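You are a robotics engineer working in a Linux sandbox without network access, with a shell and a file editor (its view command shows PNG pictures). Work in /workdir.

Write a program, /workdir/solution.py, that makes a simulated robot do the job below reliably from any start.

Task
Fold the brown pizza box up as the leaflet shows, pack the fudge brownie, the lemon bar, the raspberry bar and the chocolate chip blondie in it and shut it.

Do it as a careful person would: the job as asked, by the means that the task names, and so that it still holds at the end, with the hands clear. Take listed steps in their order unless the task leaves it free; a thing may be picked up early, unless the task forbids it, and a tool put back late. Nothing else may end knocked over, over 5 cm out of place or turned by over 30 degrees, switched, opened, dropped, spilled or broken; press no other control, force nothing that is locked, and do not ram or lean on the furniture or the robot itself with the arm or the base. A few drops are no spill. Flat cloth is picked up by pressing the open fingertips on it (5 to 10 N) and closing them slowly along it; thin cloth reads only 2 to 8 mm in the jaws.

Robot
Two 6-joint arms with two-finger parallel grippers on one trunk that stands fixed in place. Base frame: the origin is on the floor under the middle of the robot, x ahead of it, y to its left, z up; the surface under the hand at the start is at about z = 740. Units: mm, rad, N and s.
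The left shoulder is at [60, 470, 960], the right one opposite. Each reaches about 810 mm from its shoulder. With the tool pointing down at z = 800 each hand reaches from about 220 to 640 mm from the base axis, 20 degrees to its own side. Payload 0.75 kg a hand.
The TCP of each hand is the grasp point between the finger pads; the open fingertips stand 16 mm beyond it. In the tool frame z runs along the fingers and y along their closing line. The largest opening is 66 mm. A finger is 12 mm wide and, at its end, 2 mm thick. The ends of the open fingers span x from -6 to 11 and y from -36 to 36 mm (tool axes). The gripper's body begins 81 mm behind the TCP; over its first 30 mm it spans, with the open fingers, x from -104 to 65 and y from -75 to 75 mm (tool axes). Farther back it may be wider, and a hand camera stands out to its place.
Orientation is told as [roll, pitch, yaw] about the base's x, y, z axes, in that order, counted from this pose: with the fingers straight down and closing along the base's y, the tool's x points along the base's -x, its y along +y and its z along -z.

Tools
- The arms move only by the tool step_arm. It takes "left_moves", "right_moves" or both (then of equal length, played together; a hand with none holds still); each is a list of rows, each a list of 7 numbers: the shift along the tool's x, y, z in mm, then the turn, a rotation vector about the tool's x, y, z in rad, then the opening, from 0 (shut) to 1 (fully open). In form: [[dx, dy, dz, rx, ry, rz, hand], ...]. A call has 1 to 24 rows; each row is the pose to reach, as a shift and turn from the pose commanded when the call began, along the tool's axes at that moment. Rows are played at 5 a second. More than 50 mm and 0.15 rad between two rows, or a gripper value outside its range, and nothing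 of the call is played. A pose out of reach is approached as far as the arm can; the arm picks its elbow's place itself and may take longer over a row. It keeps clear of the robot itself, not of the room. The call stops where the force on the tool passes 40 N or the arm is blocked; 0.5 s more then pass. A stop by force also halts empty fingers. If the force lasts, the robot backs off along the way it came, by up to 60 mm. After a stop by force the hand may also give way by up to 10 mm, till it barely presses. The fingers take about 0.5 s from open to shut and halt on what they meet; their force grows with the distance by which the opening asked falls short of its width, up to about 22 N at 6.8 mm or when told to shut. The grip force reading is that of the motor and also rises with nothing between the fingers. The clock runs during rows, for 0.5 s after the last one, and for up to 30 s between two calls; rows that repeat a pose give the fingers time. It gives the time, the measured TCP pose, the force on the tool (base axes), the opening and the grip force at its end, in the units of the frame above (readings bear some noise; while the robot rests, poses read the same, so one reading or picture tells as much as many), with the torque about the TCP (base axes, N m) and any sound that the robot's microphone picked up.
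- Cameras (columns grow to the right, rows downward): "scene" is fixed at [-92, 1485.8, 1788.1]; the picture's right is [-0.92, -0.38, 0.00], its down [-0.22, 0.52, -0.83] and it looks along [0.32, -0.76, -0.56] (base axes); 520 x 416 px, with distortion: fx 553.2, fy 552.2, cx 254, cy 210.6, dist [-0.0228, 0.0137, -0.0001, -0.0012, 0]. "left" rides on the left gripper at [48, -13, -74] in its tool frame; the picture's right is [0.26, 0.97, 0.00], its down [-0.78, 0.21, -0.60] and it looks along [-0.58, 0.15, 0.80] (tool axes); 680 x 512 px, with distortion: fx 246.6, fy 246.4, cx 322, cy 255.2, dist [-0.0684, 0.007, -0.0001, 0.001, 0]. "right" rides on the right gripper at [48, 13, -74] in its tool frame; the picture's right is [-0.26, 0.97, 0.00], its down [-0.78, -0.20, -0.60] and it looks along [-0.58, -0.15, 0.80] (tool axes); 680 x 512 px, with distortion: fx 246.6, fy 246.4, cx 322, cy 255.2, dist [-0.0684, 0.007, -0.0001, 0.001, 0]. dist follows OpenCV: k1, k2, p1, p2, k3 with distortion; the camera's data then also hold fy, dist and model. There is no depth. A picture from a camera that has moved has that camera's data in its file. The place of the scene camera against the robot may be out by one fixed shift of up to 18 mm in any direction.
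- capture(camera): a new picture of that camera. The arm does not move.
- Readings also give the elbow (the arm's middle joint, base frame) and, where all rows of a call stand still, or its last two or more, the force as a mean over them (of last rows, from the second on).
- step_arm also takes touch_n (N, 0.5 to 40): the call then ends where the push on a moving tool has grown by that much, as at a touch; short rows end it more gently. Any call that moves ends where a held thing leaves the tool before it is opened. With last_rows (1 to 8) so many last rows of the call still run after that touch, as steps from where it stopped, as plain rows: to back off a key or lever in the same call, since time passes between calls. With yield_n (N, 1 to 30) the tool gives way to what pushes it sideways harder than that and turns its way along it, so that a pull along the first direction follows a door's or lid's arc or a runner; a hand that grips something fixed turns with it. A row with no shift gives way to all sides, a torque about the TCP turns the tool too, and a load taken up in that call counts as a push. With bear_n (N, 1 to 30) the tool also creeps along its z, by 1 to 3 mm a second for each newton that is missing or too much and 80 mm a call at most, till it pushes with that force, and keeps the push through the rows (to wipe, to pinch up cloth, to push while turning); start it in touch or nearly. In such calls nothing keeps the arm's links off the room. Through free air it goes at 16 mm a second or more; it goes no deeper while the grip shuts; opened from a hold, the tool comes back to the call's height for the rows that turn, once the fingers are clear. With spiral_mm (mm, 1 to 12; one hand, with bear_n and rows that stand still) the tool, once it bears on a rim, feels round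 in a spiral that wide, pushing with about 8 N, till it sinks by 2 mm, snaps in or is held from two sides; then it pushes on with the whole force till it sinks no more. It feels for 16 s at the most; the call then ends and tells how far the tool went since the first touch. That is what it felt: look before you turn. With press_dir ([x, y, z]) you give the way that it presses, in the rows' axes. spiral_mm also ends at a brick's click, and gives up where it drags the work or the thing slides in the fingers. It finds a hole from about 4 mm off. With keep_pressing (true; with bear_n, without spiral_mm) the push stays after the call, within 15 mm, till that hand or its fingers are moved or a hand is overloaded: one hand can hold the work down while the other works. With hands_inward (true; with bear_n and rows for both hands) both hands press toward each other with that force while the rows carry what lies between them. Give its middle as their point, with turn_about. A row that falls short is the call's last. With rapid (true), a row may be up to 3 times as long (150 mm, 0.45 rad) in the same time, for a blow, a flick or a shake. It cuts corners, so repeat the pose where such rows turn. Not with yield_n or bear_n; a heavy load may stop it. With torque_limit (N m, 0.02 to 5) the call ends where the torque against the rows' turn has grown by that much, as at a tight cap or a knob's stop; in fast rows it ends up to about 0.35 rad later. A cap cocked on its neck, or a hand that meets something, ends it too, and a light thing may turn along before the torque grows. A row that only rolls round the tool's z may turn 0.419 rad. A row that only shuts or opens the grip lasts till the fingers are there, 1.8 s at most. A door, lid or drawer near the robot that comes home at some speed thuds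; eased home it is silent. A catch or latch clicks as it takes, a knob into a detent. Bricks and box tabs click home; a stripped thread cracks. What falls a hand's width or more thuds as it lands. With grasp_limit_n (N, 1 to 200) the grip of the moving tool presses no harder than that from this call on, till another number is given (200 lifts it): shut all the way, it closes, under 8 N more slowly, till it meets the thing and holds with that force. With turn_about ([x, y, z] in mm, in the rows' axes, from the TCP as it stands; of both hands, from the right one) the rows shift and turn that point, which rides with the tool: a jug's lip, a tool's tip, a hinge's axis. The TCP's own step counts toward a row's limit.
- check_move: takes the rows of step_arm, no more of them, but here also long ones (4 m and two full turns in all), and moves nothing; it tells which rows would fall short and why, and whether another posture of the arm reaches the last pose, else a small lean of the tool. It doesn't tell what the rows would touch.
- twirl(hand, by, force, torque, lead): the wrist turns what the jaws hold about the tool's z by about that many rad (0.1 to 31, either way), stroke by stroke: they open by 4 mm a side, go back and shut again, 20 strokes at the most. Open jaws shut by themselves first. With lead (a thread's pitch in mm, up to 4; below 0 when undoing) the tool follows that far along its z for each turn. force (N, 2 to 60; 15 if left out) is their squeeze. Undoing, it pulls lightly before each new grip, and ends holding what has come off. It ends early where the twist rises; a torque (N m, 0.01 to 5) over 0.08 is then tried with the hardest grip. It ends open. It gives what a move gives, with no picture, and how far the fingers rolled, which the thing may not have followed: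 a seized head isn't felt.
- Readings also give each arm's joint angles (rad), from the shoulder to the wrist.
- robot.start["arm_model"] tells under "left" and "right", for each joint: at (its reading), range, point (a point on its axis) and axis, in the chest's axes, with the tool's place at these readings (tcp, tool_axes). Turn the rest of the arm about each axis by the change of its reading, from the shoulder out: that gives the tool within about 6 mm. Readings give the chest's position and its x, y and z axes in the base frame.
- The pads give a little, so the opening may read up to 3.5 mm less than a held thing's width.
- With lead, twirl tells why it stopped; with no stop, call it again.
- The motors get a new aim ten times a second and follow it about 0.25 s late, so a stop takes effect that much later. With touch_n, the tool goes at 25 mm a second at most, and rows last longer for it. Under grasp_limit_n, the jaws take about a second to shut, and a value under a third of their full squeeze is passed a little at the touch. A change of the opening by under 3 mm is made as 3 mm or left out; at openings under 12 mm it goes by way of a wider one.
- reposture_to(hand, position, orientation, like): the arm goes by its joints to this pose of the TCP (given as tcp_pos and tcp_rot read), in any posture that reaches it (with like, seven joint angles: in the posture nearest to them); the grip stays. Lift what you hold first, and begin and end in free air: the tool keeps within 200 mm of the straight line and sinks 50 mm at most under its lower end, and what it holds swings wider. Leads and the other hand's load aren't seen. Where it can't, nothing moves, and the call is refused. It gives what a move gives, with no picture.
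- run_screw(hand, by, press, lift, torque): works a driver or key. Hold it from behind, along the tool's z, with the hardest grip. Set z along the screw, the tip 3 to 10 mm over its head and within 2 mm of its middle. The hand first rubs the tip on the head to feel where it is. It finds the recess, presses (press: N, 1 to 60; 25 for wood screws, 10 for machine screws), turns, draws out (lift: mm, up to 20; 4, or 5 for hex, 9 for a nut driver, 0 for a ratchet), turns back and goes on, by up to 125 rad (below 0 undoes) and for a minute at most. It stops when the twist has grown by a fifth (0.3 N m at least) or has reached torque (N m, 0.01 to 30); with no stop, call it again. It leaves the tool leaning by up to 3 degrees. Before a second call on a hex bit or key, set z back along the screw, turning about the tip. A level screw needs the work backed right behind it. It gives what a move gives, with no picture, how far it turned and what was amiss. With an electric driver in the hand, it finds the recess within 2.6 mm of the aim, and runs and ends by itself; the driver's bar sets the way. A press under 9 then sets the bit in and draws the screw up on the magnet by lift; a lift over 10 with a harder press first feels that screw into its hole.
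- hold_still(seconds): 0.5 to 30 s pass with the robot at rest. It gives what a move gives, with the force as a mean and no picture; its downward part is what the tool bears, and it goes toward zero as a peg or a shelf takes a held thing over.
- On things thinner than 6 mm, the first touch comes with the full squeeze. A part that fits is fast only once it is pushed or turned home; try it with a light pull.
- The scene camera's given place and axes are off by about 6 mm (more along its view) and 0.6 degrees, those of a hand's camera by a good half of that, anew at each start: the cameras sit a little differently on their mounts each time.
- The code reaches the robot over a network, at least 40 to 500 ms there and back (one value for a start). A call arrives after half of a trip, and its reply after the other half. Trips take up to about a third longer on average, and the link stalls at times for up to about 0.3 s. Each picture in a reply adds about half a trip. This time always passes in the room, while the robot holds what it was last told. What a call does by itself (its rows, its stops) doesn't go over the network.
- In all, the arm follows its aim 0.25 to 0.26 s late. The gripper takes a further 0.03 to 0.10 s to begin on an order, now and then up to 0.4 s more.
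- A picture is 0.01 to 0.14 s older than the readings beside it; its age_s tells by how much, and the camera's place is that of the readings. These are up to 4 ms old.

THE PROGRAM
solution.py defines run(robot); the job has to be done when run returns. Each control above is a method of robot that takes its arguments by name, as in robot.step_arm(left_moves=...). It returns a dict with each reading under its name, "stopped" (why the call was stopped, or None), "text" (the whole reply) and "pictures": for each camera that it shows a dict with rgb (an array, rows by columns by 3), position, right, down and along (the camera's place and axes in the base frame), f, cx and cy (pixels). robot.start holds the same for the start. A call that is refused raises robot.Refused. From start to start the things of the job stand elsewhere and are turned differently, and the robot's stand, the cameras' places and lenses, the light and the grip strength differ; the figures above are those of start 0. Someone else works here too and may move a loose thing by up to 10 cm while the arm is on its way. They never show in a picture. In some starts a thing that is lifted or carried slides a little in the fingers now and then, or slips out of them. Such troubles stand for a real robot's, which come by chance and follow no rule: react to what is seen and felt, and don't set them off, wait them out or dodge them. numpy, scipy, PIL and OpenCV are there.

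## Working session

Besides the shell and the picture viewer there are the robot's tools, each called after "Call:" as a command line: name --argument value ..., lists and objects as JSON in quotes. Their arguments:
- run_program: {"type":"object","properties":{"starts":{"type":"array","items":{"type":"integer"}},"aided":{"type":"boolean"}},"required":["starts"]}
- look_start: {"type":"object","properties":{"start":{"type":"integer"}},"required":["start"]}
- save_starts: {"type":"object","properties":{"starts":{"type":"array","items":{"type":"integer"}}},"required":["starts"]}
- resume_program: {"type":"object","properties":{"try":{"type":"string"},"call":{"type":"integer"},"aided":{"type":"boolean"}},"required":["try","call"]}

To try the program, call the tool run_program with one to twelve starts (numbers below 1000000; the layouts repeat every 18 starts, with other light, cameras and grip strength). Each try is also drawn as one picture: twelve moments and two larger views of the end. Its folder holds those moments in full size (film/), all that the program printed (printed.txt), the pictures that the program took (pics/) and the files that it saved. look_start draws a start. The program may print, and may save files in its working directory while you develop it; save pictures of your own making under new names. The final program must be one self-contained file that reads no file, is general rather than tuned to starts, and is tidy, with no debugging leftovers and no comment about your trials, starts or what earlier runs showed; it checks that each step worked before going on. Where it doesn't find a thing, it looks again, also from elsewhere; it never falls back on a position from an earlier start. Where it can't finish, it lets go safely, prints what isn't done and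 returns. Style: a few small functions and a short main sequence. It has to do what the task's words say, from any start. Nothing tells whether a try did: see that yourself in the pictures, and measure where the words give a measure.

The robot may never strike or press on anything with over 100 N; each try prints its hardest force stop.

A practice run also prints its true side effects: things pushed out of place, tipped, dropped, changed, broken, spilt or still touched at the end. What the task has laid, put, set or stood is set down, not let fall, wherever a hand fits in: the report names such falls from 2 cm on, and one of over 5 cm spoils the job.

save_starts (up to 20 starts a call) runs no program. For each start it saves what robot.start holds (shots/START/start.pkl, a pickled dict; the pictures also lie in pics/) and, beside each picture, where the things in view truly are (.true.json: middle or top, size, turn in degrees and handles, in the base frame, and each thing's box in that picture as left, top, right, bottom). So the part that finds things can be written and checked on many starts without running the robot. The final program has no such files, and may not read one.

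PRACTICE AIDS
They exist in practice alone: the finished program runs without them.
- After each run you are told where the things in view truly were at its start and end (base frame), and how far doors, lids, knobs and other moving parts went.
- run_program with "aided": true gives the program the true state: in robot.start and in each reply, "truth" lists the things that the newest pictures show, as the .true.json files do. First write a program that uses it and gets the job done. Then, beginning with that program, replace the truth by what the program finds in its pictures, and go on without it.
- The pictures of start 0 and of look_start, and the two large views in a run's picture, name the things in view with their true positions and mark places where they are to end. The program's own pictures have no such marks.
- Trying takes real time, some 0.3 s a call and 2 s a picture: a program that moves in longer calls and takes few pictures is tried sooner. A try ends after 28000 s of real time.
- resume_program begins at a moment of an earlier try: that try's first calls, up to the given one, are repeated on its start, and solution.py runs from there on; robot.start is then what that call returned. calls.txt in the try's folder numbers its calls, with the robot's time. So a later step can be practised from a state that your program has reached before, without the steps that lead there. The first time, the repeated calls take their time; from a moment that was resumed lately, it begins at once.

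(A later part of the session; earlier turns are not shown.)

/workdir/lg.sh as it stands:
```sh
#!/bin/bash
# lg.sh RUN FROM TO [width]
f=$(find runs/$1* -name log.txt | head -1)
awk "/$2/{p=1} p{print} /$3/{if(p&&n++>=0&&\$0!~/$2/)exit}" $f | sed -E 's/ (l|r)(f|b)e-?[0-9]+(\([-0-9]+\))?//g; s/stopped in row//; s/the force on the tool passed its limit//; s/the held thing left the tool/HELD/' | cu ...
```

```bash
cd /workdir; ./lg.sh 121_start19 "mark raise_lid" XXX 330 | head -120
```

```text
== mark raise_lid 1100 1880s
   spot [404.  92. 740.] 60 0.5
   plan 0.8 53.4 [480. 280.] -1 1
1103 1885s  [460 161] -1 sh0.80 err [1.7 0. ] 0.5 to90(78) in90(101) ba40(36) li13(17) fl67(63) le91 lw88 ri90 rw86
     wall<19,116,1,0>[g3 F0 ]
1114 1902s  [478 279] -0 sh0.88 err [0.5 1.6] 0.7 to90(78) in90(101) ba41(36) li11(16) fl68(63) le91 lw88 ri89 rw87
1126 1916s  [478 278] -0 sh0.85 err [1.4 0.6] 0.9 to90(78) in90(101) ba41(36) li11(16) fl68(63)
     fud(376,-18,168 0.89/0.83 e1,-2,-2 z754) lem(360,-90,167 0.87/0.78 e2,-1,-1 z754) ras(483,-43,167 0.87/0.69 e1,-1,1 z754) chi(467,-115,163 0.84/0.87 e2,0,-1 z754) fud(376,-17,170 0.89/0.89 e1,-1,0 z754) grip40.5/1.5[g40 F1 ] carry[g40 F2 ]
1154 1957s  [479 278] -0 sh0.90 err [1.7 0.8] 0.9 to90(78) in90(101) ba41(36) li11(16) fl68(63)
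   R grip lemon bar 0.1 348.5 20
   spot [392.  88. 742.] 60 2.3
     fud(515,242,88 0.89/0.83 e1,0,-0 z753) lem(360,-90,168 0.89/0.82 e2,-1,0 z754) ras(485,-42,167 0.88/0.64 e3,0,1 z754) chi(468,-115,164 0.86/0.88 e3,0,0 z754) lem(361,-91,168 0.90/0.82 e3,-2,0 z754)
   ! 1162 [' 4 (right hand): HELD; ']
     grip39.0/18.7[g39 F2 ] carry[g39 F4 ] lem(390,85,58 0.92/0.86 e3,0,-0 z750)
   ! 1179 [' 4 (left hand): HELD; ']
     grip39.0/19.6[g39 F0 ] carry[g39 F14 ]
1199 2029s  [478 278] 0 sh0.85 err [1.1 0.7] 1.1 to90(78) in90(101) ba41(36) li11(16) fl68(63)
   R grip raspberry bar 0.1 347.0 26
   spot [392.  88. 742.] 40 0.4
     fud(515,243,92 0.86/0.80 e1,1,2 z753) lem(442,244,92 0.94/0.84 e1,1,0 z753) ras(484,-43,167 0.83/0.66 e2,-1,1 z754) chi(468,-116,164 0.83/0.87 e3,-1,0 z754) ras(483,-42,167 0.88/0.83 e1,0,1 z754)
   ! 1207 [' 4 (right hand): HELD; ']
     grip40.5/0.9[g40 F1 ]
   ! 1210 [' 4 (right hand): HELD; ']
     grip40.0/0.0[g40 F-1 ] grip39.0/0.1[g39 F-0 ] grip38.0/0.3[g38 F0 ] grip37.2/0.4[g37 F-0 ] grip36.5/0.1[g36 F0 ]
1239 2083s  [478 278] 0 sh0.89 err [0.8 0.9] 1.0 to90(78) in90(101) ba41(36) li11(16) fl68(63)
   R grip raspberry bar 0.1 347.0 20
   spot [360. -24. 742.] 20 2.2
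     fud(515,243,88 0.86/0.83 e1,1,-0 z753) lem(442,244,92 0.95/0.82 e1,1,0 z753) ras(485,-45,167 0.73/0.52 e2,-5,0 z754) chi(468,-115,163 0.88/0.88 e3,0,-1 z754) ras(484,-39,167 0.73/0.63 e1,1,0 z754) grip40.0/0.1[g40 F1 ] grip40.0/0.0[g40 F0 ] grip39.0/0.1[g39 F1 ] grip38.0/0.1[g38 F1 ] grip37.0/0.9[g37 F1 ] grip36.0/0.0[g36 F
1279 2135s  [479 277] 0 sh0.91 err [1.4 0.5] 1.0 to90(78) in90(101) ba40(36) li11(16) fl68(63)
   R grip raspberry bar 0.1 347.0 26
   spot [432.  72. 742.] 60 0.4
     fud(514,242,92 0.87/0.81 e-0,0,2 z753) lem(442,244,92 0.95/0.83 e1,1,0 z753) ras(485,-42,167 0.68/0.46 e2,-4,1 z754) chi(468,-115,164 0.88/0.89 e3,0,0 z754) ras(484,-41,164 0.72/0.66 e1,-3,-2 z754) grip40.0/0.0[g40 F2 ] grip40.0/0.1[g40 F1 ] grip39.0/0.1[g39 F0 ] grip38.0/0.1[g38 F1 ] grip37.0/0.1[g37 F1 ] grip36.0/0.1[g36 
1319 2188s  [478 278] -0 sh0.86 err [1.3 0.7] 0.9 to90(78) in90(101) ba40(36) li11(16) fl68(63)
   R grip raspberry bar 0.1 -6.0 20
   spot [368.  96. 742.] 60 0.9
     fud(514,243,92 0.88/0.80 e-0,1,2 z753) lem(442,244,92 0.95/0.84 e1,1,0 z753) ras(485,-40,-6 0.70/0.52 e2,-1,8 z754) chi(467,-115,163 0.80/0.86 e2,0,-1 z754) ras(484,-40,169 0.73/0.58 e1,-1,3 z754) grip40.0/0.1[g40 F1 ] grip40.0/0.1[g40 F1 ] grip39.0/0.0[g39 F1 ] grip38.0/0.0[g38 F-0 ] grip37.0/0.1[g37 F1 ] grip36.0/0.1[g36 
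1359 2242s  [478 278] 0 sh0.89 err [0.9 0.7] 0.9 to90(78) in90(101) ba40(36) li11(16) fl68(63)
   R grip raspberry bar 0.2 347.0 32
   spot [440.  80. 742.] 40 0.4
     fud(515,242,88 0.88/0.83 e1,0,-0 z753) lem(442,243,92 0.95/0.83 e1,0,0 z753) ras(487,-35,167 0.70/0.50 e4,4,1 z754) chi(468,-115,164 0.87/0.88 e3,0,0 z754) ras(485,-38,164 0.73/0.65 e2,1,-2 z754) grip40.0/0.2[g40 F1 ] grip40.0/0.1[g40 F1 ] grip39.0/0.0[g39 F1 ] grip38.0/0.1[g38 F2 ] grip37.0/0.1[g37 F1 ] grip36.0/0.1[g36 F1
1399 2295s  [478 278] 0 sh0.82 err [1.4 0.8] 1.1 to90(78) in90(101) ba40(36) li11(16) fl68(63)
   R grip raspberry bar 0.2 341.5 38
   spot [464.  72. 742.] 40 0.4
     fud(515,243,88 0.88/0.78 e1,1,-0 z753) lem(442,244,92 0.95/0.83 e1,1,0 z753) ras(485,-40,162 0.67/0.49 e1,-3,-4 z754) chi(467,-116,164 0.86/0.87 e2,-1,0 z754) ras(486,-34,166 0.74/0.64 e2,3,0 z754) grip40.0/0.2[g40 F1 ] grip40.0/0.0[g40 F0 ] grip39.0/0.1[g39 F0 ] grip38.0/0.1[g38 F0 ] grip37.0/0.0[g37 F1 ] grip37.0/0.0[g37 
1439 2349s  [479 278] 0 sh0.91 err [1.5 0.8] 1.0 to90(78) in90(101) li11(16) fl68(63)
   R grip raspberry bar 0.2 347.0 32
   spot [464.  72. 742.] 60 0.4
     fud(514,243,88 0.92/0.81 e-0,1,-0 z753) lem(442,243,92 0.93/0.81 e1,0,0 z753) ras(488,-34,167 0.72/0.52 e3,-1,3 z754) chi(468,-115,163 0.87/0.88 e3,0,-1 z754) ras(487,-35,164 0.73/0.65 e2,-2,0 z754) grip40.8/0.1[g41 F0 ] grip39.8/0.0[g40 F2 ] grip38.8/0.0[g39 F1 ] grip37.8/0.0[g38 F1 ] grip36.8/0.1[g37 F0 ] grip36.8/0.0[g37
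1479 2402s  [479 277] 0 sh0.91 err [1.4 0.5] 0.9 to90(78) in90(101) li11(16) fl68(63)
   R grip raspberry bar 0.2 347.0 32
   spot [448.  72. 742.] 40 0.4
     fud(514,242,88 0.90/0.81 e-0,0,-0 z753) lem(442,243,92 0.95/0.83 e1,0,0 z753) ras(488,-32,167 0.69/0.48 e3,1,3 z754) chi(468,-116,163 0.89/0.89 e3,-1,0 z754) ras(487,-36,166 0.73/0.65 e2,-3,2 z754) grip40.8/0.0[g41 F1 ] grip39.8/0.2[g40 F1 ] grip38.8/0.1[g39 F-0 ] grip37.8/0.0[g38 F2 ] grip36.8/0.1[g37 F0 ] grip36.8/0.0[g37
1519 2455s  [478 278] 0 sh0.81 err [1.1 0.6] 0.9 to90(78) in90(101) li11(16) fl68(63)
   R grip raspberry bar 0.5 341.5 38
   spot [464.  72. 742.] 40 0.4
     fud(514,243,92 0.87/0.78 e-0,1,2 z753) lem(442,244,92 0.95/0.82 e1,1,0 z753) ras(486,-37,162 0.68/0.51 e1,-4,-2 z754) chi(467,-115,164 0.79/0.85 e2,0,2 z754) ras(487,-33,162 0.72/0.65 e2,0,-2 z754) grip40.8/0.1[g41 F1 ] grip39.8/0.1[g40 F0 ] grip38.8/0.2[g39 F-0 ] grip37.8/0.0[g38 F1 ] grip36.8/0.0[g37 F-0 ] grip36.8/0.1[g3
Trouble: rounds.
   spot [292. 148. 740.] 60 6.1
1565 2518s  [480 277] 0 sh0.77 err [2.8 0.4] 1.3 to90(78) in90(101) li11(16) fl68(63)
   R grip raspberry bar 0.9 341.5 38
   spot [456.  72. 742.] 40 0.4
rough raspberry bar 0.05 [454.  -12.  762.5]
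     fud(514,243,92 0.93/0.81 e-0,1,2 z753) lem(442,243,93 0.89/0.77 e1,0,2 z753) ras(488,-36,162 0.73/0.53 e2,-4,-2 z754) chi(468,-116,163 0.82/0.86 e3,-1,0 z754) ras(488,-33,161 0.72/0.64 e2,-1,-2 z754) grip40.2/1.1[g40 F1 ] grip39.5/0.2[g40 F1 ] grip38.5/0.6[g38 F0 ] grip38.0/1.2[g38 F1 ] carry[g38 F2 ]
1607 2576s  [479 277] -0 sh0.83 err [1.4 0.2] 0.8 to90(78) in90(101) li11(16) fl68(63)
   R grip raspberry bar 0.2 345.5 32
   spot [440.  64. 742.] 40 0.3
rough raspberry bar 0.13 [466.  -20.  762.5]
     fud(515,242,88 0.88/0.83 e1,0,-0 z753) lem(442,244,92 0.83/0.71 e1,1,0 z753) ras(491,-38,166 0.72/0.51 e2,-3,2 z754) chi(462,-129,162 0.88/0.87 e3,-1,0 z754) ras(490,-37,161 0.75/0.66 e1,-2,-2 z754) grip40.5/0.0[g40 F1 ] grip39.5/0.0[g40 F1 ] grip38.8/0.0[g39 F1 ] grip38.0/0.3[g38 F0 ] grip37.2/0.7[g37 F1 ] grip36.5/1.4[g36
1655 2642s  [478 278] 0 sh0.68>0.68>0.68 err [0.4 0.8] 1.0 to90(78) in90(101) li11(16) fl68(63)
   R grip raspberry bar 0.3 341.5 38
   spot [448.  56. 742.] 20 0.3
     fud(515,243,92 0.87/0.79 e1,1,2 z753) lem(442,244,92 0.94/0.83 e1,1,0 z753) ras(488,-41,162 0.68/0.53 e1,-2,-0 z754) chi(459,-133,162 0.80/0.85 e3,-1,2 z754) ras(489,-41,160 0.75/0.65 e2,-2,-2 z754) grip40.0/0.1[g40 F2 ] grip40.0/0.0[g40 F1 ] grip39.0/0.0[g39 F1 ] grip38.0/0.1[g38 F1 ] grip37.5/0.6[g38 F1 ] grip36.8/0.8[g37
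1695 2696s  [480 278] 0 sh0.70>0.70>0.70 err [2.5 0.7] 1.2 to90(78) in90(101) li11(16) fl68(63)
rough lemon bar 0.1 [448.  250.  762.5]
     fud(515,244,88 0.87/0.81 e1,2,-0 z753) ras(489,-42,162 0.73/0.54 e2,-2,0 z754) chi(459,-133,160 0.87/0.88 e4,0,0 z754)
1707 2708s  [478 277] -0 sh0.89 err [0.9 0.3] 0.9 to90(78) in90(101) li11(16) fl68(63)
   R grip raspberry bar 0.2 341.5 38
   spot [376.   0. 742.] 20 0.1
     fud(514,242,92 0.90/0.81 e-0,0,2 z753) lem(442,244,92 0.95/0.83 e1,1,0 z753) ras(488,-43,162 0.67/0.50 e1,-3,-0 z754) chi(459,-134,162 0.90/0.87 e4,-1,2 z754) ras(489,-37,161 0.74/0.65 e2,3,-1 z754) grip41.0/0.6[g41 F1 ] grip40.0/0.2[g40 F1 ] grip39.0/0.1[g39 F2 ] grip38.0/0.0[g38 F1 ] grip37.2/0.9[g37 F0 ] grip36.8/0.5[g37
1747 2763s  [479 277] 0 sh0.74 err [1.7 0.4] 1.1 to90(78) in90(101) li11(16) fl68(63)
   R grip raspberry bar 0.3 341.5 38
   spot [432.  64. 742.] 20 0.3
     fud(513,243,92 0.87/0.78 e-1,1,2 z753) lem(442,244,93 0.91/0.78 e1,1,2 z753) ras(488,-41,162 0.71/0.53 e1,-5,-0 z754) chi(459,-131,160 0.83/0.86 e2,-1,0 z754) ras(489,-39,161 0.74/0.65 e2,-3,-1 z754) grip40.8/0.0[g41 F1 ] grip39.8/0.6[g40 F2 ] grip39.0/0.7[g39 F1 ] grip38.2/0.0[g38 F-0 ] grip37.2/0.3[g37 F1 ] grip36.5/0.6[g
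1787 2817s  [479 277] -0 sh0.85 err [1.4 0.4] 0.8 to90(78) in90(101) li11(16) fl68(63)
   R grip raspberry bar 0.1 347.5 26
   spot [432.  64. 742.] 40 0.3
     fud(515,242,88 0.87/0.82 e1,0,-0 z753) lem(442,244,92 0.64/0.54 e1,1,0 z753) ras(490,-40,168 0.68/0.52 e3,-2,6 z754) chi(459,-132,160 0.88/0.88 e3,0,0 z754) ras(489,-38,161 0.76/0.67 e2,0,-1 z754) grip40.5/0.0[g40 F1 ] grip39.5/0.1[g40 F0 ] grip38.5/0.0[g38 F0 ] grip37.5/0.0[g38 F-0 ] grip37.5/0.2[g38 F1 ] grip37.0/0.7[g37 
1827 2871s  [478 277] 0 sh0.79 err [ 0.8 -0.1] 1.0 to90(78) in90(101) li11(16) fl68(63)
   R grip raspberry bar 1.1 341.5 38
   spot [440.  64. 742.] 20 0.3
     fud(514,243,92 0.88/0.80 e-0,1,2 z753) lem(442,244,92 0.95/0.83 e1,1,0 z753) ras(490,-36,162 0.68/0.52 e3,2,-0 z754) chi(459,-133,162 0.82/0.86 e3,-2,2 z754) ras(488,-40,160 0.74/0.64 e1,-2,-2 z754) grip40.0/0.0[g40 F1 ] grip40.0/0.1[g40 F2 ] grip39.0/0.3[g39 F1 ] grip38.0/0.0[g38 F1 ] grip37.5/0.9[g38 F1 ] grip36.8/1.0[g37
1867 2925s  [480 277] 0 sh0.77 err [2.5 0.2] 1.2 to90(78) in90(101) li11(16) fl68(63)
rough lemon bar 0.31 [456.  244.  762.5]
   R grip raspberry bar 0.2 344.5 32
   spot [448.  56. 742.] 40 0.3
     fud(515,243,92 0.92/0.82 e1,1,2 z753) ras(489,-43,164 0.71/0.54 e2,-4,2 z754) chi(458,-134,158 0.88/0.87 e3,-1,-0 z754) ras(488,-43,160 0.74/0.66 e1,-4,-2 z754) grip40.8/0.5[g41 F2 ] grip39.8/0.1[g40 F2 ] grip39.0/0.4[g39 F0 ] grip38.0/0.4[g38 F0 ] grip37.5/0.9[g38 F1 ] grip36.8/1.0[g37 F1 ]
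1907 2978s  [478 277] -0 sh0.82 err [1.3 0.3] 0.8 to90(78) in90(101) li11(16) fl68(63)
   R grip raspberry bar 0.4 341.5 38
   spot [448.  56. 742.] 20 0.3
rough raspberry bar 0.13 [464.  -30.  762.5]
     fud(514,242,92 0.90/0.83 e-0,0,2 z753) lem(442,244,92 0.95/0.82 e1,1,0 z753) ras(489,-40,162 0.69/0.51 e3,2,0 z754) chi(457,-136,160 0.89/0.87 e4,-1,1 z754) ras(488,-44,158 0.75/0.65 e2,-2,-2 z754) grip40.8/0.1[g41 F1 ] grip39.8/0.1[g40 F0 ] grip38.8/0.1[g39 F0 ] grip38.0/0.3[g38 F0 ] grip37.2/1.2[g37 F0 ] carry[g37 F1 ]
1952 3040s  [478 277] 0 sh0.71 err [0.8 0.2] 1.0 to90(78) in90(101) li11(16) fl68(63)
   R grip raspberry bar 0.1 341.5 26
   spot [432.  56. 742.] 40 0.3
     fud(514,243,92 0.89/0.78 e-0,1,2 z753) lem(442,244,92 0.92/0.82 e1,1,0 z753) ras(485,-50,162 0.72/0.52 e1,-4,2 z754) chi(453,-140,159 0.84/0.85 e3,-1,2 z754) ras(486,-46,158 0.76/0.67 e2,0,-2 z754) grip41.0/0.0[g41 F0 ] grip40.0/0.0[g40 F1 ] grip39.0/0.4[g39 F1 ] grip38.0/0.1[g38 F0 ] grip37.0/0.5[g37 F-0 ] grip36.5/0.8[g36
Trouble: rounds.
```

```bash
cd /workdir; ls runs/121_start19; head -5 runs/121_start19/calls.txt; sed -n '1132,1145p;1158,1166p;1174,1182p;1203,1214p' runs/121_start19/calls.txt | cut -c1-260; grep -n "HELD\|held thing" $(find runs/121_start* -name log.txt) | cut -c1-220
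```

```text
calls.txt
film
film.png
log.txt
look_0046.pkl
look_0070.pkl
look_0073.pkl
look_0117.pkl
look_0145.pkl
look_0173.pkl
look_0196.pkl
look_0199.pkl
look_0210.pkl
look_0213.pkl
look_0254.pkl
look_0284.pkl
look_0308.pkl
look_0311.pkl
look_0331.pkl
look_0334.pkl
look_0345.pkl
look_0348.pkl
look_0368.pkl
look_0371.pkl
look_0382.pkl
look_0385.pkl
look_0396.pkl
look_0399.pkl
look_0410.pkl
look_0413.pkl
look_0424.pkl
look_0427.pkl
look_0447.pkl
look_0450.pkl
look_0461.pkl
look_0464.pkl
look_0484.pkl
look_0487.pkl
look_0498.pkl
look_0501.pkl
look_0542.pkl
look_0573.pkl
look_0596.pkl
look_0599.pkl
look_0642.pkl
look_0675.pkl
look_0678.pkl
look_0689.pkl
look_0692.pkl
look_0702.pkl
look_0712.pkl
look_0764.pkl
look_0767.pkl
look_0778.pkl
look_0781.pkl
look_0821.pkl
look_0848.pkl
look_0869.pkl
look_0872.pkl
look_0884.pkl
look_0887.pkl
look_0927.pkl
look_0957.pkl
look_0977.pkl
look_0980.pkl
look_1021.pkl
look_1047.pkl
look_1050.pkl
look_1062.pkl
look_1065.pkl
look_1083.pkl
look_1100.pkl
look_1103.pkl
look_1114.pkl
look_1126.pkl
look_1154.pkl
look_1199.pkl
look_1239.pkl
look_1279.pkl
look_1319.pkl
look_1359.pkl
look_1399.pkl
look_1439.pkl
look_1479.pkl
look_1519.pkl
look_1565.pkl
look_1607.pkl
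look_1655.pkl
look_1695.pkl
look_1707.pkl
look_1747.pkl
look_1787.pkl
look_1827.pkl
look_1867.pkl
look_1907.pkl
look_1952.pkl
pics
printed.txt
solution.py
state_crease_front.pkl
state_find_box.pkl
state_fold_ears.pkl
state_fold_lid_flaps.pkl
state_fold_sides.pkl
state_lock_front.pkl
state_raise_lid.pkl
state_square.pkl
1 1.9 s reposture_to
2 2.0 s capture
3 4.4 s reposture_to
4 5.2 s step_arm
5 5.4 s capture
1132 1926.4 s step_arm
1133 1927.5 s step_arm
1134 1929.0 s step_arm
1135 1930.0 s step_arm
1136 1932.2 s step_arm
1137 1936.3 s step_arm
1138 1938.2 s step_arm
1139 1939.2 s step_arm
1140 1940.5 s step_arm
1141 1942.8 s step_arm
1142 1944.5 s step_arm
1143 1946.0 s reposture_to
1144 1946.9 s step_arm
1145 1947.0 s capture
1158 1966.0 s step_arm
1159 1967.9 s step_arm
1160 1969.0 s step_arm
1161 1970.0 s step_arm
1162 1971.7 s step_arm
1163 1972.8 s step_arm
1164 1974.5 s step_arm
1165 1977.7 s step_arm
1166 1978.9 s step_arm
1174 1993.2 s capture
1175 1994.9 s step_arm
1176 1996.5 s step_arm
1177 1997.6 s step_arm
1178 1998.7 s step_arm
1179 2000.7 s step_arm
1180 2001.8 s step_arm
1181 2004.0 s step_arm
1182 2006.6 s step_arm
1203 2037.5 s step_arm
1204 2039.4 s step_arm
1205 2040.5 s step_arm
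1206 2041.5 s step_arm
1207 2043.3 s step_arm
1208 2044.4 s step_arm
1209 2045.4 s step_arm
1210 2046.6 s step_arm
1211 2047.6 s step_arm
1212 2048.7 s step_arm
1213 2050.6 s step_arm
1214 2051.6 s step_arm
runs/121_start19/log.txt:24:   ! 277 ['stopped in row 6 (left hand): the held thing left the tool; ']
runs/121_start19/log.txt:95:   ! 747 ['stopped in row 1 (left hand): the held thing left the tool; ']
runs/121_start19/log.txt:97:   ! 748 ['stopped in row 9 (left hand): the held thing left the tool; ']
runs/121_start19/log.txt:99:   ! 750 ['stopped in row 7 (left hand): the held thing left the tool; ']
runs/121_start19/log.txt:154:   ! 1162 ['stopped in row 4 (right hand): the held thing left the tool; ']
runs/121_start19/log.txt:156:   ! 1179 ['stopped in row 4 (left hand): the held thing left the tool; ']
runs/121_start19/log.txt:162:   ! 1207 ['stopped in row 4 (right hand): the held thing left the tool; ']
runs/121_start19/log.txt:164:   ! 1210 ['stopped in row 4 (right hand): the held thing left the tool; ']
runs/121_start21/log.txt:76:   ! 678 ['stopped in row 5 (left hand): the held thing left the tool; ']
runs/121_start21/log.txt:78:   ! 680 ['stopped in row 10 (left hand): the held thing left the tool; ']
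runs/121_start21/log.txt:80:   ! 684 ['stopped in row 3 (left hand): the held thing left the tool; ']
runs/121_start21/log.txt:140:   ! 1123 ['stopped in row 4 (left hand): the held thing left the tool; ']
runs/121_start21/log.txt:146:   ! 1151 ['stopped in row 4 (right hand): the held thing left the tool; ']
runs/121_start21/log.txt:148:   ! 1168 ['stopped in row 3 (left hand): the held thing left the tool; ']
runs/121_start21/log.txt:154:   ! 1213 ['stopped in row 4 (left hand): the held thing left the tool; ']
runs/121_start25/log.txt:24:   ! 281 ['stopped in row 7 (left hand): the held thing left the tool; ']
runs/121_start25/log.txt:77:   ! 691 ['stopped in row 3 (left hand): the held thing left the tool; ']
runs/121_start25/log.txt:79:   ! 693 ['heard: click, click', 'stopped in row 4 (left hand): the held thing left the tool; ']
runs/121_start25/log.txt:91:   ! 785 ['stopped in row 6 (left hand): the held thing left the tool; ']
runs/121_start25/log.txt:133:   ! 1095 ['stopped in row 4 (left hand): the held thing left the tool; ']
runs/121_start25/log.txt:139:   ! 1126 ['stopped in row 4 (right hand): the held thing left the tool; ']
runs/121_start25/log.txt:141:   ! 1146 ['stopped in row 4 (left hand): the held thing left the tool; ']
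runs/121_start26/log.txt:32:   ! 304 ['stopped in row 5 (left hand): the held thing left the tool; ']
runs/121_start26/log.txt:41:   ! 341 ['stopped in row 5 (left hand): the held thing left the tool; ']
runs/121_start26/log.txt:56:   ! 457 ['stopped in row 6 (left hand): the held thing left the tool; ']
runs/121_start26/log.txt:76:   ! 629 ['stopped in row 3 (left hand): the held thing left the tool; ']
runs/121_start26/log.txt:78:   ! 630 ['stopped in row 10 (left hand): the held thing left the tool; ']
runs/121_start28/log.txt:22:   ! 243 ['stopped in row 7 (left hand): the held thing left the tool; ']
runs/121_start28/log.txt:57:   ! 475 ['stopped in row 7 (left hand): the held thing left the tool; ']
runs/121_start28/log.txt:77:   ! 654 ['stopped in row 2 (left hand): the held thing left the tool; ']
runs/121_start28/log.txt:79:   ! 659 ['stopped in row 7 (left hand): the held thing left the tool; ']
runs/121_start28/log.txt:93:   ! 750 ['stopped in row 6 (left hand): the held thing left the tool; ']
runs/121_start28/log.txt:135:   ! 1068 ['stopped in row 4 (left hand): the held thing left the tool; ']
runs/121_start28/log.txt:152:   ! 1201 ['stopped in row 4 (right hand): the held thing left the tool; ']
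runs/121_start28/log.txt:154:   ! 1218 ['stopped in row 4 (left hand): the held thing left the tool; ']
runs/121_start30/log.txt:45:   ! 388 ['stopped in row 5 (left hand): the held thing left the tool; ']
runs/121_start30/log.txt:65:   ! 607 ['stopped in row 6 (left hand): the held thing left the tool; ']
runs/121_start30/log.txt:78:   ! 677 ['stopped in row 1 (left hand): the held thing left the tool; ']
runs/121_start30/log.txt:80:   ! 679 ['stopped in row 4 (left hand): the held thing left the tool; ']
runs/121_start30/log.txt:82:   ! 681 ['stopped in row 4 (left hand): the held thing left the tool; ']
runs/121_start30/log.txt:84:   ! 687 ['stopped in row 7 (left hand): the held thing left the tool; ']
runs/121_start30/log.txt:145:   ! 1154 ['stopped in row 4 (left hand): the held thing left the tool; ']
runs/121_start30/log.txt:151:   ! 1182 ['stopped in row 4 (right hand): the held thing left the tool; ']
runs/121_start30/log.txt:153:   ! 1201 ['stopped in row 4 (left hand): the held thing left the tool; ']
runs/121_start30/log.txt:157:   ! 1224 ['stopped in row 4 (left hand): the held thing left the tool; ']
runs/121_start30/log.txt:163:   ! 1267 ['stopped in row 4 (right hand): the held thing left the tool; ']
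runs/121_start30/log.txt:165:   ! 1284 ['stopped in row 4 (left hand): the held thing left the tool; ']
runs/121_start32/log.txt:11:   ! 133 ['stopped in row 7 (left hand): the held thing left the tool; ']
runs/121_start32/log.txt:25:   ! 218 ['stopped in row 3 (left hand): the held thing left the tool; ']
runs/121_start32/log.txt:60:   ! 498 ['stopped in row 6 (left hand): the held thing left the tool; ']
runs/121_start32/log.txt:80:   ! 672 ['stopped in row 3 (left hand): the held thing left the tool; ']
runs/121_start32/log.txt:82:   ! 673 ['stopped in row 8 (left hand): the held thing left the tool; ']
runs/121_start32/log.txt:86:   ! 678 ['stopped in row 3 (left hand): the held thing left the tool; ']
runs/121_start32/log.txt:140:   ! 1098 ['stopped in row 4 (right hand): the held thing left the tool; ']
runs/121_start32/log.txt:142:   ! 1115 ['stopped in row 4 (left hand): the held thing left the tool; ']
runs/121_start32/log.txt:148:   ! 1143 ['stopped in row 4 (right hand): the held thing left the tool; ']
runs/121_start32/log.txt:150:   ! 1165 ['stopped in row 4 (left hand): the held thing left the tool; ']
runs/121_start32/log.txt:152:   ! 1168 ['stopped in row 4 (left hand): the held thing left the tool; ']
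runs/121_start32/log.txt:154:   ! 1171 ['stopped in row 2 (left hand): the held thing left the tool; ']
runs/121_start32/log.txt:155:   ! 1172 ['stopped in row 2 (left hand): the held thing left the tool; ']
runs/121_start32/log.txt:157:   ! 1174 ['stopped in row 3 (left hand): the held thing left the tool; ']
runs/121_start32/log.txt:159:   ! 1177 ['stopped in row 3 (left hand): the held thing left the tool; ']
runs/121_start32/log.txt:163:   ! 1207 ['stopped in row 4 (left hand): the held thing left the tool; ']
runs/121_start32/log.txt:171:   ! 1253 ['stopped in row 4 (left hand): the held thing left the tool; ']
runs/121_start34/log.txt:19:   ! 223 ['stopped in row 7 (left hand): the held thing left the tool; ']
runs/121_start34/log.txt:54:   ! 460 ['stopped in row 6 (left hand): the held thing left the tool; ']
runs/121_start34/log.txt:81:   ! 670 ['stopped in row 10 (left hand): the held thing left the tool; ']
runs/121_start34/log.txt:83:   ! 672 ['stopped in row 4 (left hand): the held thing left the tool; ']
runs/121_start34/log.txt:85:   ! 679 ['stopped in row 6 (left hand): the held thing left the tool; ']
runs/121_start34/log.txt:139:   ! 1085 ['stopped in row 4 (left hand): the held thing left the tool; ']
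runs/121_start34/log.txt:141:   ! 1088 ['stopped in row 4 (left hand): the held thing left the tool; ']
runs/121_start34/log.txt:147:   ! 1116 ['stopped in row 4 (right hand): the held thing left the tool; ']
runs/121_start34/log.txt:149:   ! 1133 ['stopped in row 3 (left hand): the held thing left the tool; ']
runs/121_start34/log.txt:155:   ! 1178 ['stopped in row 4 (left hand): the held thing left the tool; ']
runs/121_start34/log.txt:161:   ! 1223 ['stopped in row 4 (left hand): the held thing left the tool; ']
```

```bash
cd /workdir; cat runs/121_start19/printed.txt | tail -30; ls runs/121_start19/* | head -40; cat src/e3.py
```

```text
runs/121_start19/calls.txt
runs/121_start19/film.png
runs/121_start19/log.txt
runs/121_start19/look_0046.pkl
runs/121_start19/look_0070.pkl
runs/121_start19/look_0073.pkl
runs/121_start19/look_0117.pkl
runs/121_start19/look_0145.pkl
runs/121_start19/look_0173.pkl
runs/121_start19/look_0196.pkl
runs/121_start19/look_0199.pkl
runs/121_start19/look_0210.pkl
runs/121_start19/look_0213.pkl
runs/121_start19/look_0254.pkl
runs/121_start19/look_0284.pkl
runs/121_start19/look_0308.pkl
runs/121_start19/look_0311.pkl
runs/121_start19/look_0331.pkl
runs/121_start19/look_0334.pkl
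runs/121_start19/look_0345.pkl
runs/121_start19/look_0348.pkl
runs/121_start19/look_0368.pkl
runs/121_start19/look_0371.pkl
runs/121_start19/look_0382.pkl
runs/121_start19/look_0385.pkl
runs/121_start19/look_0396.pkl
runs/121_start19/look_0399.pkl
runs/121_start19/look_0410.pkl
runs/121_start19/look_0413.pkl
runs/121_start19/look_0424.pkl
runs/121_start19/look_0427.pkl
runs/121_start19/look_0447.pkl
runs/121_start19/look_0450.pkl
runs/121_start19/look_0461.pkl
runs/121_start19/look_0464.pkl
runs/121_start19/look_0484.pkl
runs/121_start19/look_0487.pkl
runs/121_start19/look_0498.pkl
runs/121_start19/look_0501.pkl
runs/121_start19/look_0542.pkl
PATIENCE = 1
def where(name):
    t = TRUTH[name]; return xf(inv(S['gauge']), np.array(t['centre'], float)) * (1, 1, 0) + BAR_TOP * Z, t['yaw'] + 90
def main():
    find_box(L, R, box)
    def jaw(gap, rest=2, **k):
        t = CLOCK[0]; r = R.go(R.T, gap, rest=rest, **k)
        TR.append('%s>%.1f/%.1f%s(%.1fs)' % (gap, r['right_finger_gap'], r['right_grasp_force'], '!' if r['stopped'] else '', CLOCK[0] - t))
        if r['stopped']: TR.append('dz%.1f' % (R.T[2, 3] - S.get('z', 0))); R.travel(R.T)
    mode = int(np.argmin(abs(TRUTH['box']['centre'][0] - np.array([458, 328, 384]))))
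    for limit in (200, 2):
        for _ in range(2):
            jaw(66, grasp_limit_n=limit)
            for g in (46, 43, 40): jaw(g)
        flush()
    for name in ['raspberry bar'] * 3 + ['fudge brownie'] * 2 + ['lemon bar']:
        R.travel(R.drawn_in(at((500, -140, 1000), leaning(32, R.away(np.array((500, -140, 1000))), 160)))); R.go(R.T, 66, grasp_limit_n=200); R.view()
        middle = where(name)[0]; strain, toward, tilt = best_grip(R, *where(name), (20, 26, 32, 38))
        TR.append(name); R.travel(gripping(middle, toward, tilt, 40) @ pose(-85 * Z)); R.go(gripping(middle, toward, tilt) @ pose(-30 * Z), 64); R.go(gripping(middle, toward, tilt), step=6)
        S['z'] = R.T[2, 3]
        if mode == 0: jaw(0, 10, grasp_limit_n=1); jaw(0, 5)
        if mode == 1: jaw(47); jaw(0, 10, grasp_limit_n=2); jaw(0, 5)
        if mode == 2: jaw(47); jaw(43.5); jaw(40.3, 4); jaw(40.3, 4)
        R.go(pose(30 * Z) @ R.T, step=10); R.view(); TR.append('z%d g%.1f' % (TRUTH[name]['centre'][2], R.gap))
        R.go(pose(-25 * Z) @ R.T, step=10); R.go(pose(-5 * Z) @ R.T, step=3); release(R)
        R.rise(60); flush()
```

```bash
cd /workdir; for s in 21 25 28 30 32 34; do echo "== $s"; ./lg.sh 121_start$s "mark raise_lid" "mark pack_bars" 3000 | grep -v "^[0-9]\|spot\|plan" | sed -E 's/\([-0-9]+,[-0-9]+,[-0-9]+ [^)]*\)/./g; s/\[g[0-9]+ F-?[0-9]+ \]//g' | tr '\n' ' ' | sed -E 's/ +/ /g' | cut -c1-1500; echo; done
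```

```text
== 21
== mark raise_lid 1072 2096s wall<-4,8,-1,0>[g2 F-1] R grip fudge brownie 0.1 34.5 20 fud. lem. ras. chi. fud. grip39.3/2.1 carry fud. ! 1123 [' 4 (left hand): HELD; '] grip40.4/1.3 carry R grip raspberry bar 0.1 30.0 20 fud. lem. ras. chi. ras. ! 1151 [' 4 (right hand): HELD; '] grip40.3/1.3 carry ras. ! 1168 [' 3 (left hand): HELD; '] grip39.5/2.5 carry R grip lemon bar 0.1 33.0 20 fud. lem. ras. chi. lem. grip41.1/3.4 carry lem. ! 1213 [' 4 (left hand): HELD; '] grip38.4/25.2 carry R grip chocolate chip blondie 0.1 28.5 20 fud. lem. ras. chi. chi. grip41.1/3.4 carry chi. grip41.1/3.6 carry fud. lem. ras. chi. == mark pack_bars 1278 2458s 

== 25
== mark raise_lid 1044 1692s wall<-12,17,-1,0>[g2 F0] R grip raspberry bar 0.1 38.5 20 fud. lem. ras. chi. ras. grip40.3/1.6 carry ras. ! 1095 [' 4 (left hand): HELD; '] grip40.4/0.5 grip40.0/1.7 carry R grip fudge brownie 0.4 40.0 20 fud. lem. ras. chi. fud. ! 1126 [' 4 (right hand): HELD; '] grip40.4/1.3 carry fud. grip40.2/0.7 ! 1146 [' 4 (left hand): HELD; '] grip39.6/1.1 grip39.0/1.3 carry R grip chocolate chip blondie 0.1 35.5 20 fud. lem. ras. chi. chi. grip41.0/3.6 carry chi. grip41.0/3.7 carry R grip lemon bar 0.1 40.0 20 fud. lem. ras. chi. lem. grip41.0/3.8 carry lem. grip41.0/3.3 carry fud. lem. ras. chi. == mark pack_bars 1259 1997s 

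== 28
== mark raise_lid 1017 1725s wall<39,50,5,0> R grip fudge brownie 0.1 351.5 20 fud. lem. ras. chi. fud. grip40.3/1.8 carry fud. ! 1068 [' 4 (left hand): HELD; '] grip40.3/0.9 grip40.0/1.5 carry R grip lemon bar 0.1 348.5 20 fud. lem. ras. chi. lem. grip41.4/3.4 carry lem. grip41.4/3.4 carry R grip raspberry bar 0.1 347.0 20 fud. lem. ras. chi. ras. grip40.7/1.7 carry ras. grip40.7/1.7 carry rough lemon bar 0.4 [450. 122. 762.5] fud. ras. chi. R grip chocolate chip blondie 0.1 346.0 20 fud. lem. ras. chi. chi. ! 1201 [' 4 (right hand): HELD; '] grip38.9/19.3 carry chi. ! 1218 [' 4 (left hand): HELD; '] grip38.9/19.7 carry fud. lem. ras. chi. == mark pack_bars 1238 2044s 

== 30
== mark raise_lid 1058 2105s wall<9,76,-1,0> R grip fudge brownie 0.1 338.5 20 fud. lem. ras. chi. fud. grip39.3/2.2 carry fud. grip40.4/1.2 carry R grip lemon bar 0.1 336.0 20 fud. lem. ras. chi. lem. grip41.2/3.3 carry lem. ! 1154 [' 4 (left hand): HELD; '] grip41.4/4.0 carry R grip raspberry bar 0.1 333.0 20 fud. lem. ras. chi. ras. ! 1182 [' 4 (right hand): HELD; '] grip40.5/1.6 carry ras. grip40.6/1.5 ! 1201 [' 4 (left hand): HELD; '] carry fud. lem. ras. chi. ras. ! 1224 [' 4 (left hand): HELD; '] grip40.6/0.1 grip39.6/0.1 grip38.5/0.2 grip37.8/0.5 grip37.2/0.8 grip36.8/1.5 carry R grip chocolate chip blondie 0.1 331.5 20 fud. lem. ras. chi. chi. ! 1267 [' 4 (right hand): HELD; '] grip38.7/20.5 carry chi. ! 1284 [' 4 (left hand): HELD; '] grip38.9/21.2 carry fud. lem. ras. chi. == mark pack_bars 1304 2530s 

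== 32
== mark raise_lid 1036 1644s wall<28,28,6,0>[g2 F2] fud. lem. ras. chi. ras. grip40.7/1.9 carry R grip chocolate chip blondie 0.1 78.5 20 fud. lem. ras. chi. chi. ! 1098 [' 4 (right hand): HELD; '] grip38.9/19.2 carry chi. ! 1115 [' 4 (left hand): HELD; '] grip38.9/20.1 carry R grip fudge brownie 0.1 85.5 20 fud. lem. ras. chi. fud. ! 1143 [' 4 (right hand): HELD; '] grip40.5/1.1 grip40.0/1.4 carry fud. fud. ! 1165 [' 4 (left hand): HELD; '] grip40.5/1.1 ! 1168 [' 4 (left hand): HELD; '] grip39.8/0.9 ! 1171 [' 2 (left hand): HELD; '] ! 1172 [' 2 (left hand): HELD; '] grip39.1/0.2 ! 1174 [' 3 (left hand): HELD; '] grip38.4/0.5 ! 1177 [' 3 (left hand): HELD; '] grip37.0/3.0 carry fud. lem. ras. chi. chi. chi. ! 1207 [' 4 (left hand): HELD; '] grip38.9/20.1 Trouble: the left hand cannot carry the bar that far. R grip lemon bar 0.1 83.0 20 fud. lem. ras. chi. lem. grip41.4/3.1 carry lem. ! 1253 [' 4 (left hand): HELD; '] grip41.4/3.1 carry fud. lem. ras. chi. == mark pack_bars 1273 1963s 

== 34
== mark raise_lid 1034 2025s wall<28,47,0,0>[g2 F-2 le92,lbe88] R grip fudge brownie 0.2 10.0 20 fud. lem. ras. chi. fud. grip39.2/1.7 carry fud. ! 1085 [' 4 (left hand): HELD; '] grip40.3/1.0 ! 1088 [' 4 (left hand): HELD; '] grip39.7/1.8 carry R grip raspberry bar 0.1 4.5 20 fud. lem. ras. chi. ras. ! 1116 [' 4 (right hand): HELD; '] grip40.5/1.3 carry ras. ! 1133 [' 3 (left hand): HELD; '] grip39.7/2.5 carry R grip lemon bar 0.2 4.0 38 fud. lem. ras. chi. lem. grip41.2/3.8 carry lem. ! 1178 [' 4 (left hand): HELD; '] grip38.7/26.4 carry R grip chocolate chip blondie 0.1 1.5 20 fud. lem. ras. chi. chi. grip41.0/3.7 carry chi. ! 1223 [' 4 (left hand): HELD; '] grip38.4/25.6 carry fud. lem. ras. chi. == mark pack_bars 1243 2392s 
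```

```bash
cd /workdir; ls runs | tail -32 | tr '\n' ' '; for d in runs/109* runs/110* runs/111*; do echo "== $d"; grep -v "^[0-9]" $d/log.txt | sed -E 's/stopped in row//; s/the held thing left the tool/HELD/' | cut -c1-330 | head -30; done 2>/dev/null | head -90
```

```text
107_start20 107_start23 107_start24 107_start33 107_start35 108_start18 108_start23 108_start33 109_start18 109_start23 109_start33 110_start24 111_start24 112_start24 113_start24 114_start24 115_start24 116_start24 117_start24 118_start24 119_start24 120_start24 121_start19 121_start21 121_start25 121_start26 121_start28 121_start29 121_start30 121_start31 121_start32 121_start34 == runs/109_start18
misfit [2.5 4.1 1.5 3.  3.5 1.9 1.9 1.1 1.9 1.3 0.6]
gauge [1.7 2.5 0.  0.  0.  0.5]
     66>66.0/0.0(1.4s) 46>46.0/0.0(1.6s) 43>42.9/0.2(1.3s) 40>40.0/0.0(1.4s) 66>66.0/0.0(1.5s) 46>46.0/0.1(1.6s) 43>42.9/0.1(1.4s) 40>40.0/0.0(1.3s)
     66>66.0/0.1(1.6s) 46>47.1/0.1(2.6s) 43>42.9/0.2(1.5s) 40>38.9/0.0(1.4s) 66>66.0/0.1(1.6s) 46>45.3/0.1(2.3s) 43>41.4/0.1(1.4s) 40>40.5/0.1(1.3s)
     raspberry bar 0>39.8/2.4(4.9s) 0>39.8/2.3(1.9s) z783 g39.6
     raspberry bar 0>40.9/0.5(4.6s) 0>40.9/0.6(2.0s) z784 g40.9
     raspberry bar 0>39.6/2.2(4.8s) 0>39.8/1.7(2.0s) z783 g39.6
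     fudge brownie 0>37.4/2.9(5.1s) 0>37.4/3.5(2.0s) z784 g37.4
     fudge brownie 0>39.6/1.5(4.8s) 0>39.6/2.0(1.9s) z785 g39.6
     lemon bar 0>41.4/2.3(4.6s) 0>41.4/2.1(1.9s) z784 g41.4
== runs/109_start23
misfit [2.5 3.6 1.8 1.9 0.9 1.7 1.4 1.1 0.8 0.4]
gauge [-10.3   5.2   0.    0.    0.    0.5]
     66>66.0/0.0(1.2s) 46>46.0/0.0(1.4s) 43>43.2/0.1(1.2s) 40>40.0/0.0(1.2s) 66>66.0/0.0(1.5s) 46>46.0/0.0(1.4s) 43>43.2/0.1(1.2s) 40>40.0/0.2(1.2s)
     66>66.0/0.0(1.4s) 46>47.2/0.1(2.5s) 43>43.2/0.0(1.2s) 40>39.2/0.1(1.3s) 66>66.0/0.0(1.4s) 46>45.2/0.1(2.4s) 43>42.0/0.0(1.2s) 40>41.2/0.0(1.7s)
     raspberry bar 47>47.2/0.1(1.5s) 0>40.4/1.5(3.2s) 0>40.4/0.9(1.8s) z771 g35.6
   ! 71 [' 2 (right hand): HELD; ']
     raspberry bar 47>47.2/0.0(1.4s) 0>35.2/2.2(3.5s) 0>35.2/3.2(1.8s) z785 g35.2
     raspberry bar 47>47.2/0.0(1.5s) 0>35.2/3.0(3.4s) 0>35.2/3.0(1.8s) z784 g35.2
     fudge brownie 47>47.2/0.1(1.4s) 0>37.2/3.2(3.2s) 0>37.2/3.2(1.9s) z784 g37.2
     fudge brownie 47>47.2/0.0(1.4s) 0>37.2/3.5(3.2s) 0>37.2/3.5(1.8s) z784 g37.2
     lemon bar 47>47.2/0.1(1.5s) 0>41.2/3.5(3.2s) 0>41.2/3.3(1.8s) z787 g41.2
== runs/109_start33
misfit [2.6 2.  1.4 2.7 1.6 1.1 0.7 0.7 0.7 0.7]
gauge [ 7.5 -3.   0.   0.   0.   0.1]
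     66>66.1/0.0(1.3s) 46>45.9/0.1(1.6s) 43>43.1/0.1(1.3s) 40>40.0/0.1(1.4s) 66>66.1/0.1(1.5s) 46>45.9/0.1(1.5s) 43>43.1/0.0(1.3s) 40>40.0/0.0(1.4s)
     66>66.1/0.0(1.5s) 46>47.0/0.0(2.6s) 43>44.0/0.1(1.3s) 40>40.0/0.0(1.4s) 66>66.1/0.2(1.5s) 46>45.1/0.1(2.3s) 43>44.2/0.0(1.9s) 40>38.1/0.1(2.3s)
     raspberry bar 47>47.0/0.0(1.5s) 43.5>43.1/0.5(1.3s) 40.3>40.6/1.4(1.8s) 40.3>40.6/1.4(1.7s) z785 g40.3
     raspberry bar 47>47.0/0.1(1.5s) 43.5>43.1/0.0(1.4s)
   ! 85 [' 3 (right hand): HELD; ']
     40.3>39.5/3.0!(1.0s) dz0.3 40.3>39.5/2.7(1.8s) z784 g39.5
     raspberry bar 47>46.5/0.0(1.3s) 43.5>43.7/0.7(1.6s) 40.3>39.5/2.8(1.7s) 40.3>39.5/3.3(1.8s) z786 g39.5
     fudge brownie 47>46.5/0.2(1.6s) 43.5>43.4/0.5(1.3s) 40.3>39.2/2.1(1.8s) 40.3>38.9/1.3(1.7s) z784 g38.9
     fudge brownie 47>47.0/0.0(1.5s) 43.5>43.1/0.1(1.4s) 40.3>40.3/0.9(1.7s) 40.3>40.3/0.5(1.8s) z785 g40.3
     lemon bar 47>47.0/0.1(1.6s) 43.5>43.1/0.1(1.3s) 40.3>41.2/4.4(1.8s) 40.3>41.2/3.9(1.7s) z784 g41.2
== runs/110_start24
{'left front ear': 89.6, 'left': 88.9, 'front': 89.5, 'top': 83.2, 'inner': 95.9, 'left wing': 85.1, 'lid': 16.7, 'flap': 52.8, 'left back ear': 84.4, 'back': 35.0, 'right wing': 90.2, 'right back ear': 84.2, 'right': 88.8, 'right front ear': 89.6}
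== mark ready 1245 2008s
     l22[g57 F-2 li20,lbe88,ba69,rbe88] l28[g57 F-1 li25,lbe90,ba90,rbe90] l50[g57 F0 li44] l66[g57 F0 li60] caught[g66 F2 lw87,li69,fl57] bent[g49 F2 li73,fl79,ba87] in[g49 F3 li61,fl116,ba90] down[g22 F2 li69,fl124] off<3,-5,1,0>[g22 F-4 li80,fl70,ba86] press[g0 F7 li90,fl17] eased[g0 F-1 fl21]
{'left front ear': 89.6, 'left': 89.2, 'front': 89.5, 'top': 82.7, 'inner': 96.5, 'left wing': 87.2, 'lid': 62.6, 'flap': 23.2, 'left back ear': 89.1, 'back': 83.2, 'right wing': 89.5, 'right back ear': 89.1, 'right': 89.2, 'right front ear': 89.6}
free [-0.8 -1.3  1.1]
   ! 1284 [' 13 (right hand): the force on the tool passed its limit at 43 N ; ']
 13 (right hand): the force on the tool passed its limit at 43 N (the readings are from after the stop); the commanded pose is now the measured one [-1.9  0.4  1.8]
after [-0.3 -0.3 -1. ]
== runs/111_start24
{'left front ear': 89.6, 'left': 88.9, 'front': 89.5, 'top': 83.2, 'inner': 95.9, 'left wing': 85.1, 'lid': 16.7, 'flap': 52.8, 'left back ear': 84.4, 'back': 35.0, 'right wing': 90.2, 'right back ear': 84.2, 'right': 88.8, 'right front ear': 89.6}
== mark ready 1245 2008s
     l22[g57 F-2 li20,lbe88,ba70,rbe88] l28[g57 F-2 li25,ba90,rbe90] l50[g57 F1 li44]
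l66 upper [ -1.8 -99.   43.7] lower [  -1.8 -100.8   41.3] L [ 2.7 52.4 80.4] F [-1.3 -2.7  1.1] [-0.1  2.1 -0.3] box [ 0.1 -1.3  1.1]
     l66[g57 F-0 li60]
caught upper [  0.9 -94.  110.1] lower [   0.6 -137.9   56.9] L [ 4.  50.7 82.6] F [0.4 0.  1.8] [ 0.6  0.1 -1.5] box [ 0.1 -3.3  1.1]
     caught[g66 F2 lw87,li69,fl57]
bent upper [  1.8 -86.4 100. ] lower [   2.  -107.8   52.3] L [ 4.2 51.  82.8] F [-1.5 -3.8  2.5] [-0.3  2.   0.3] box [ 0.1 -2.3  1.1]
     bent[g49 F2 li73,fl80,ba87]
in upper [ -2.1 -68.7 105.9] lower [ -1.8 -88.7  57.8] L [ 3.4 48.3 81.7] F [-3.3 -8.9  4. ] [-1.3  5.4 -0.7] box [ 0.1 -1.3  1.1]
     in[g49 F4 li61,fl117,ba90]
down upper [ -6.9 -68.3  73.2] lower [ -6.8 -83.9  54.4] L [ 3.7 41.7 74. ] F [-3.2 -5.2  2.9] [-7.3  6.4  8. ] box [ 0.1 -3.3  1.1]
     down[g21 F3 li71,fl128]
off upper [  -0.5 -110.2   62.4] lower [  -0.6 -126.8   43.4] L [ 2.6 43.9 59.8] F [ 4.7  4.4 -2.2] [-1.4 -1.1  5. ] box [ 0.2 -6.3  1.1]
     off[g22 F-2 li89,fl90,ba87]
```

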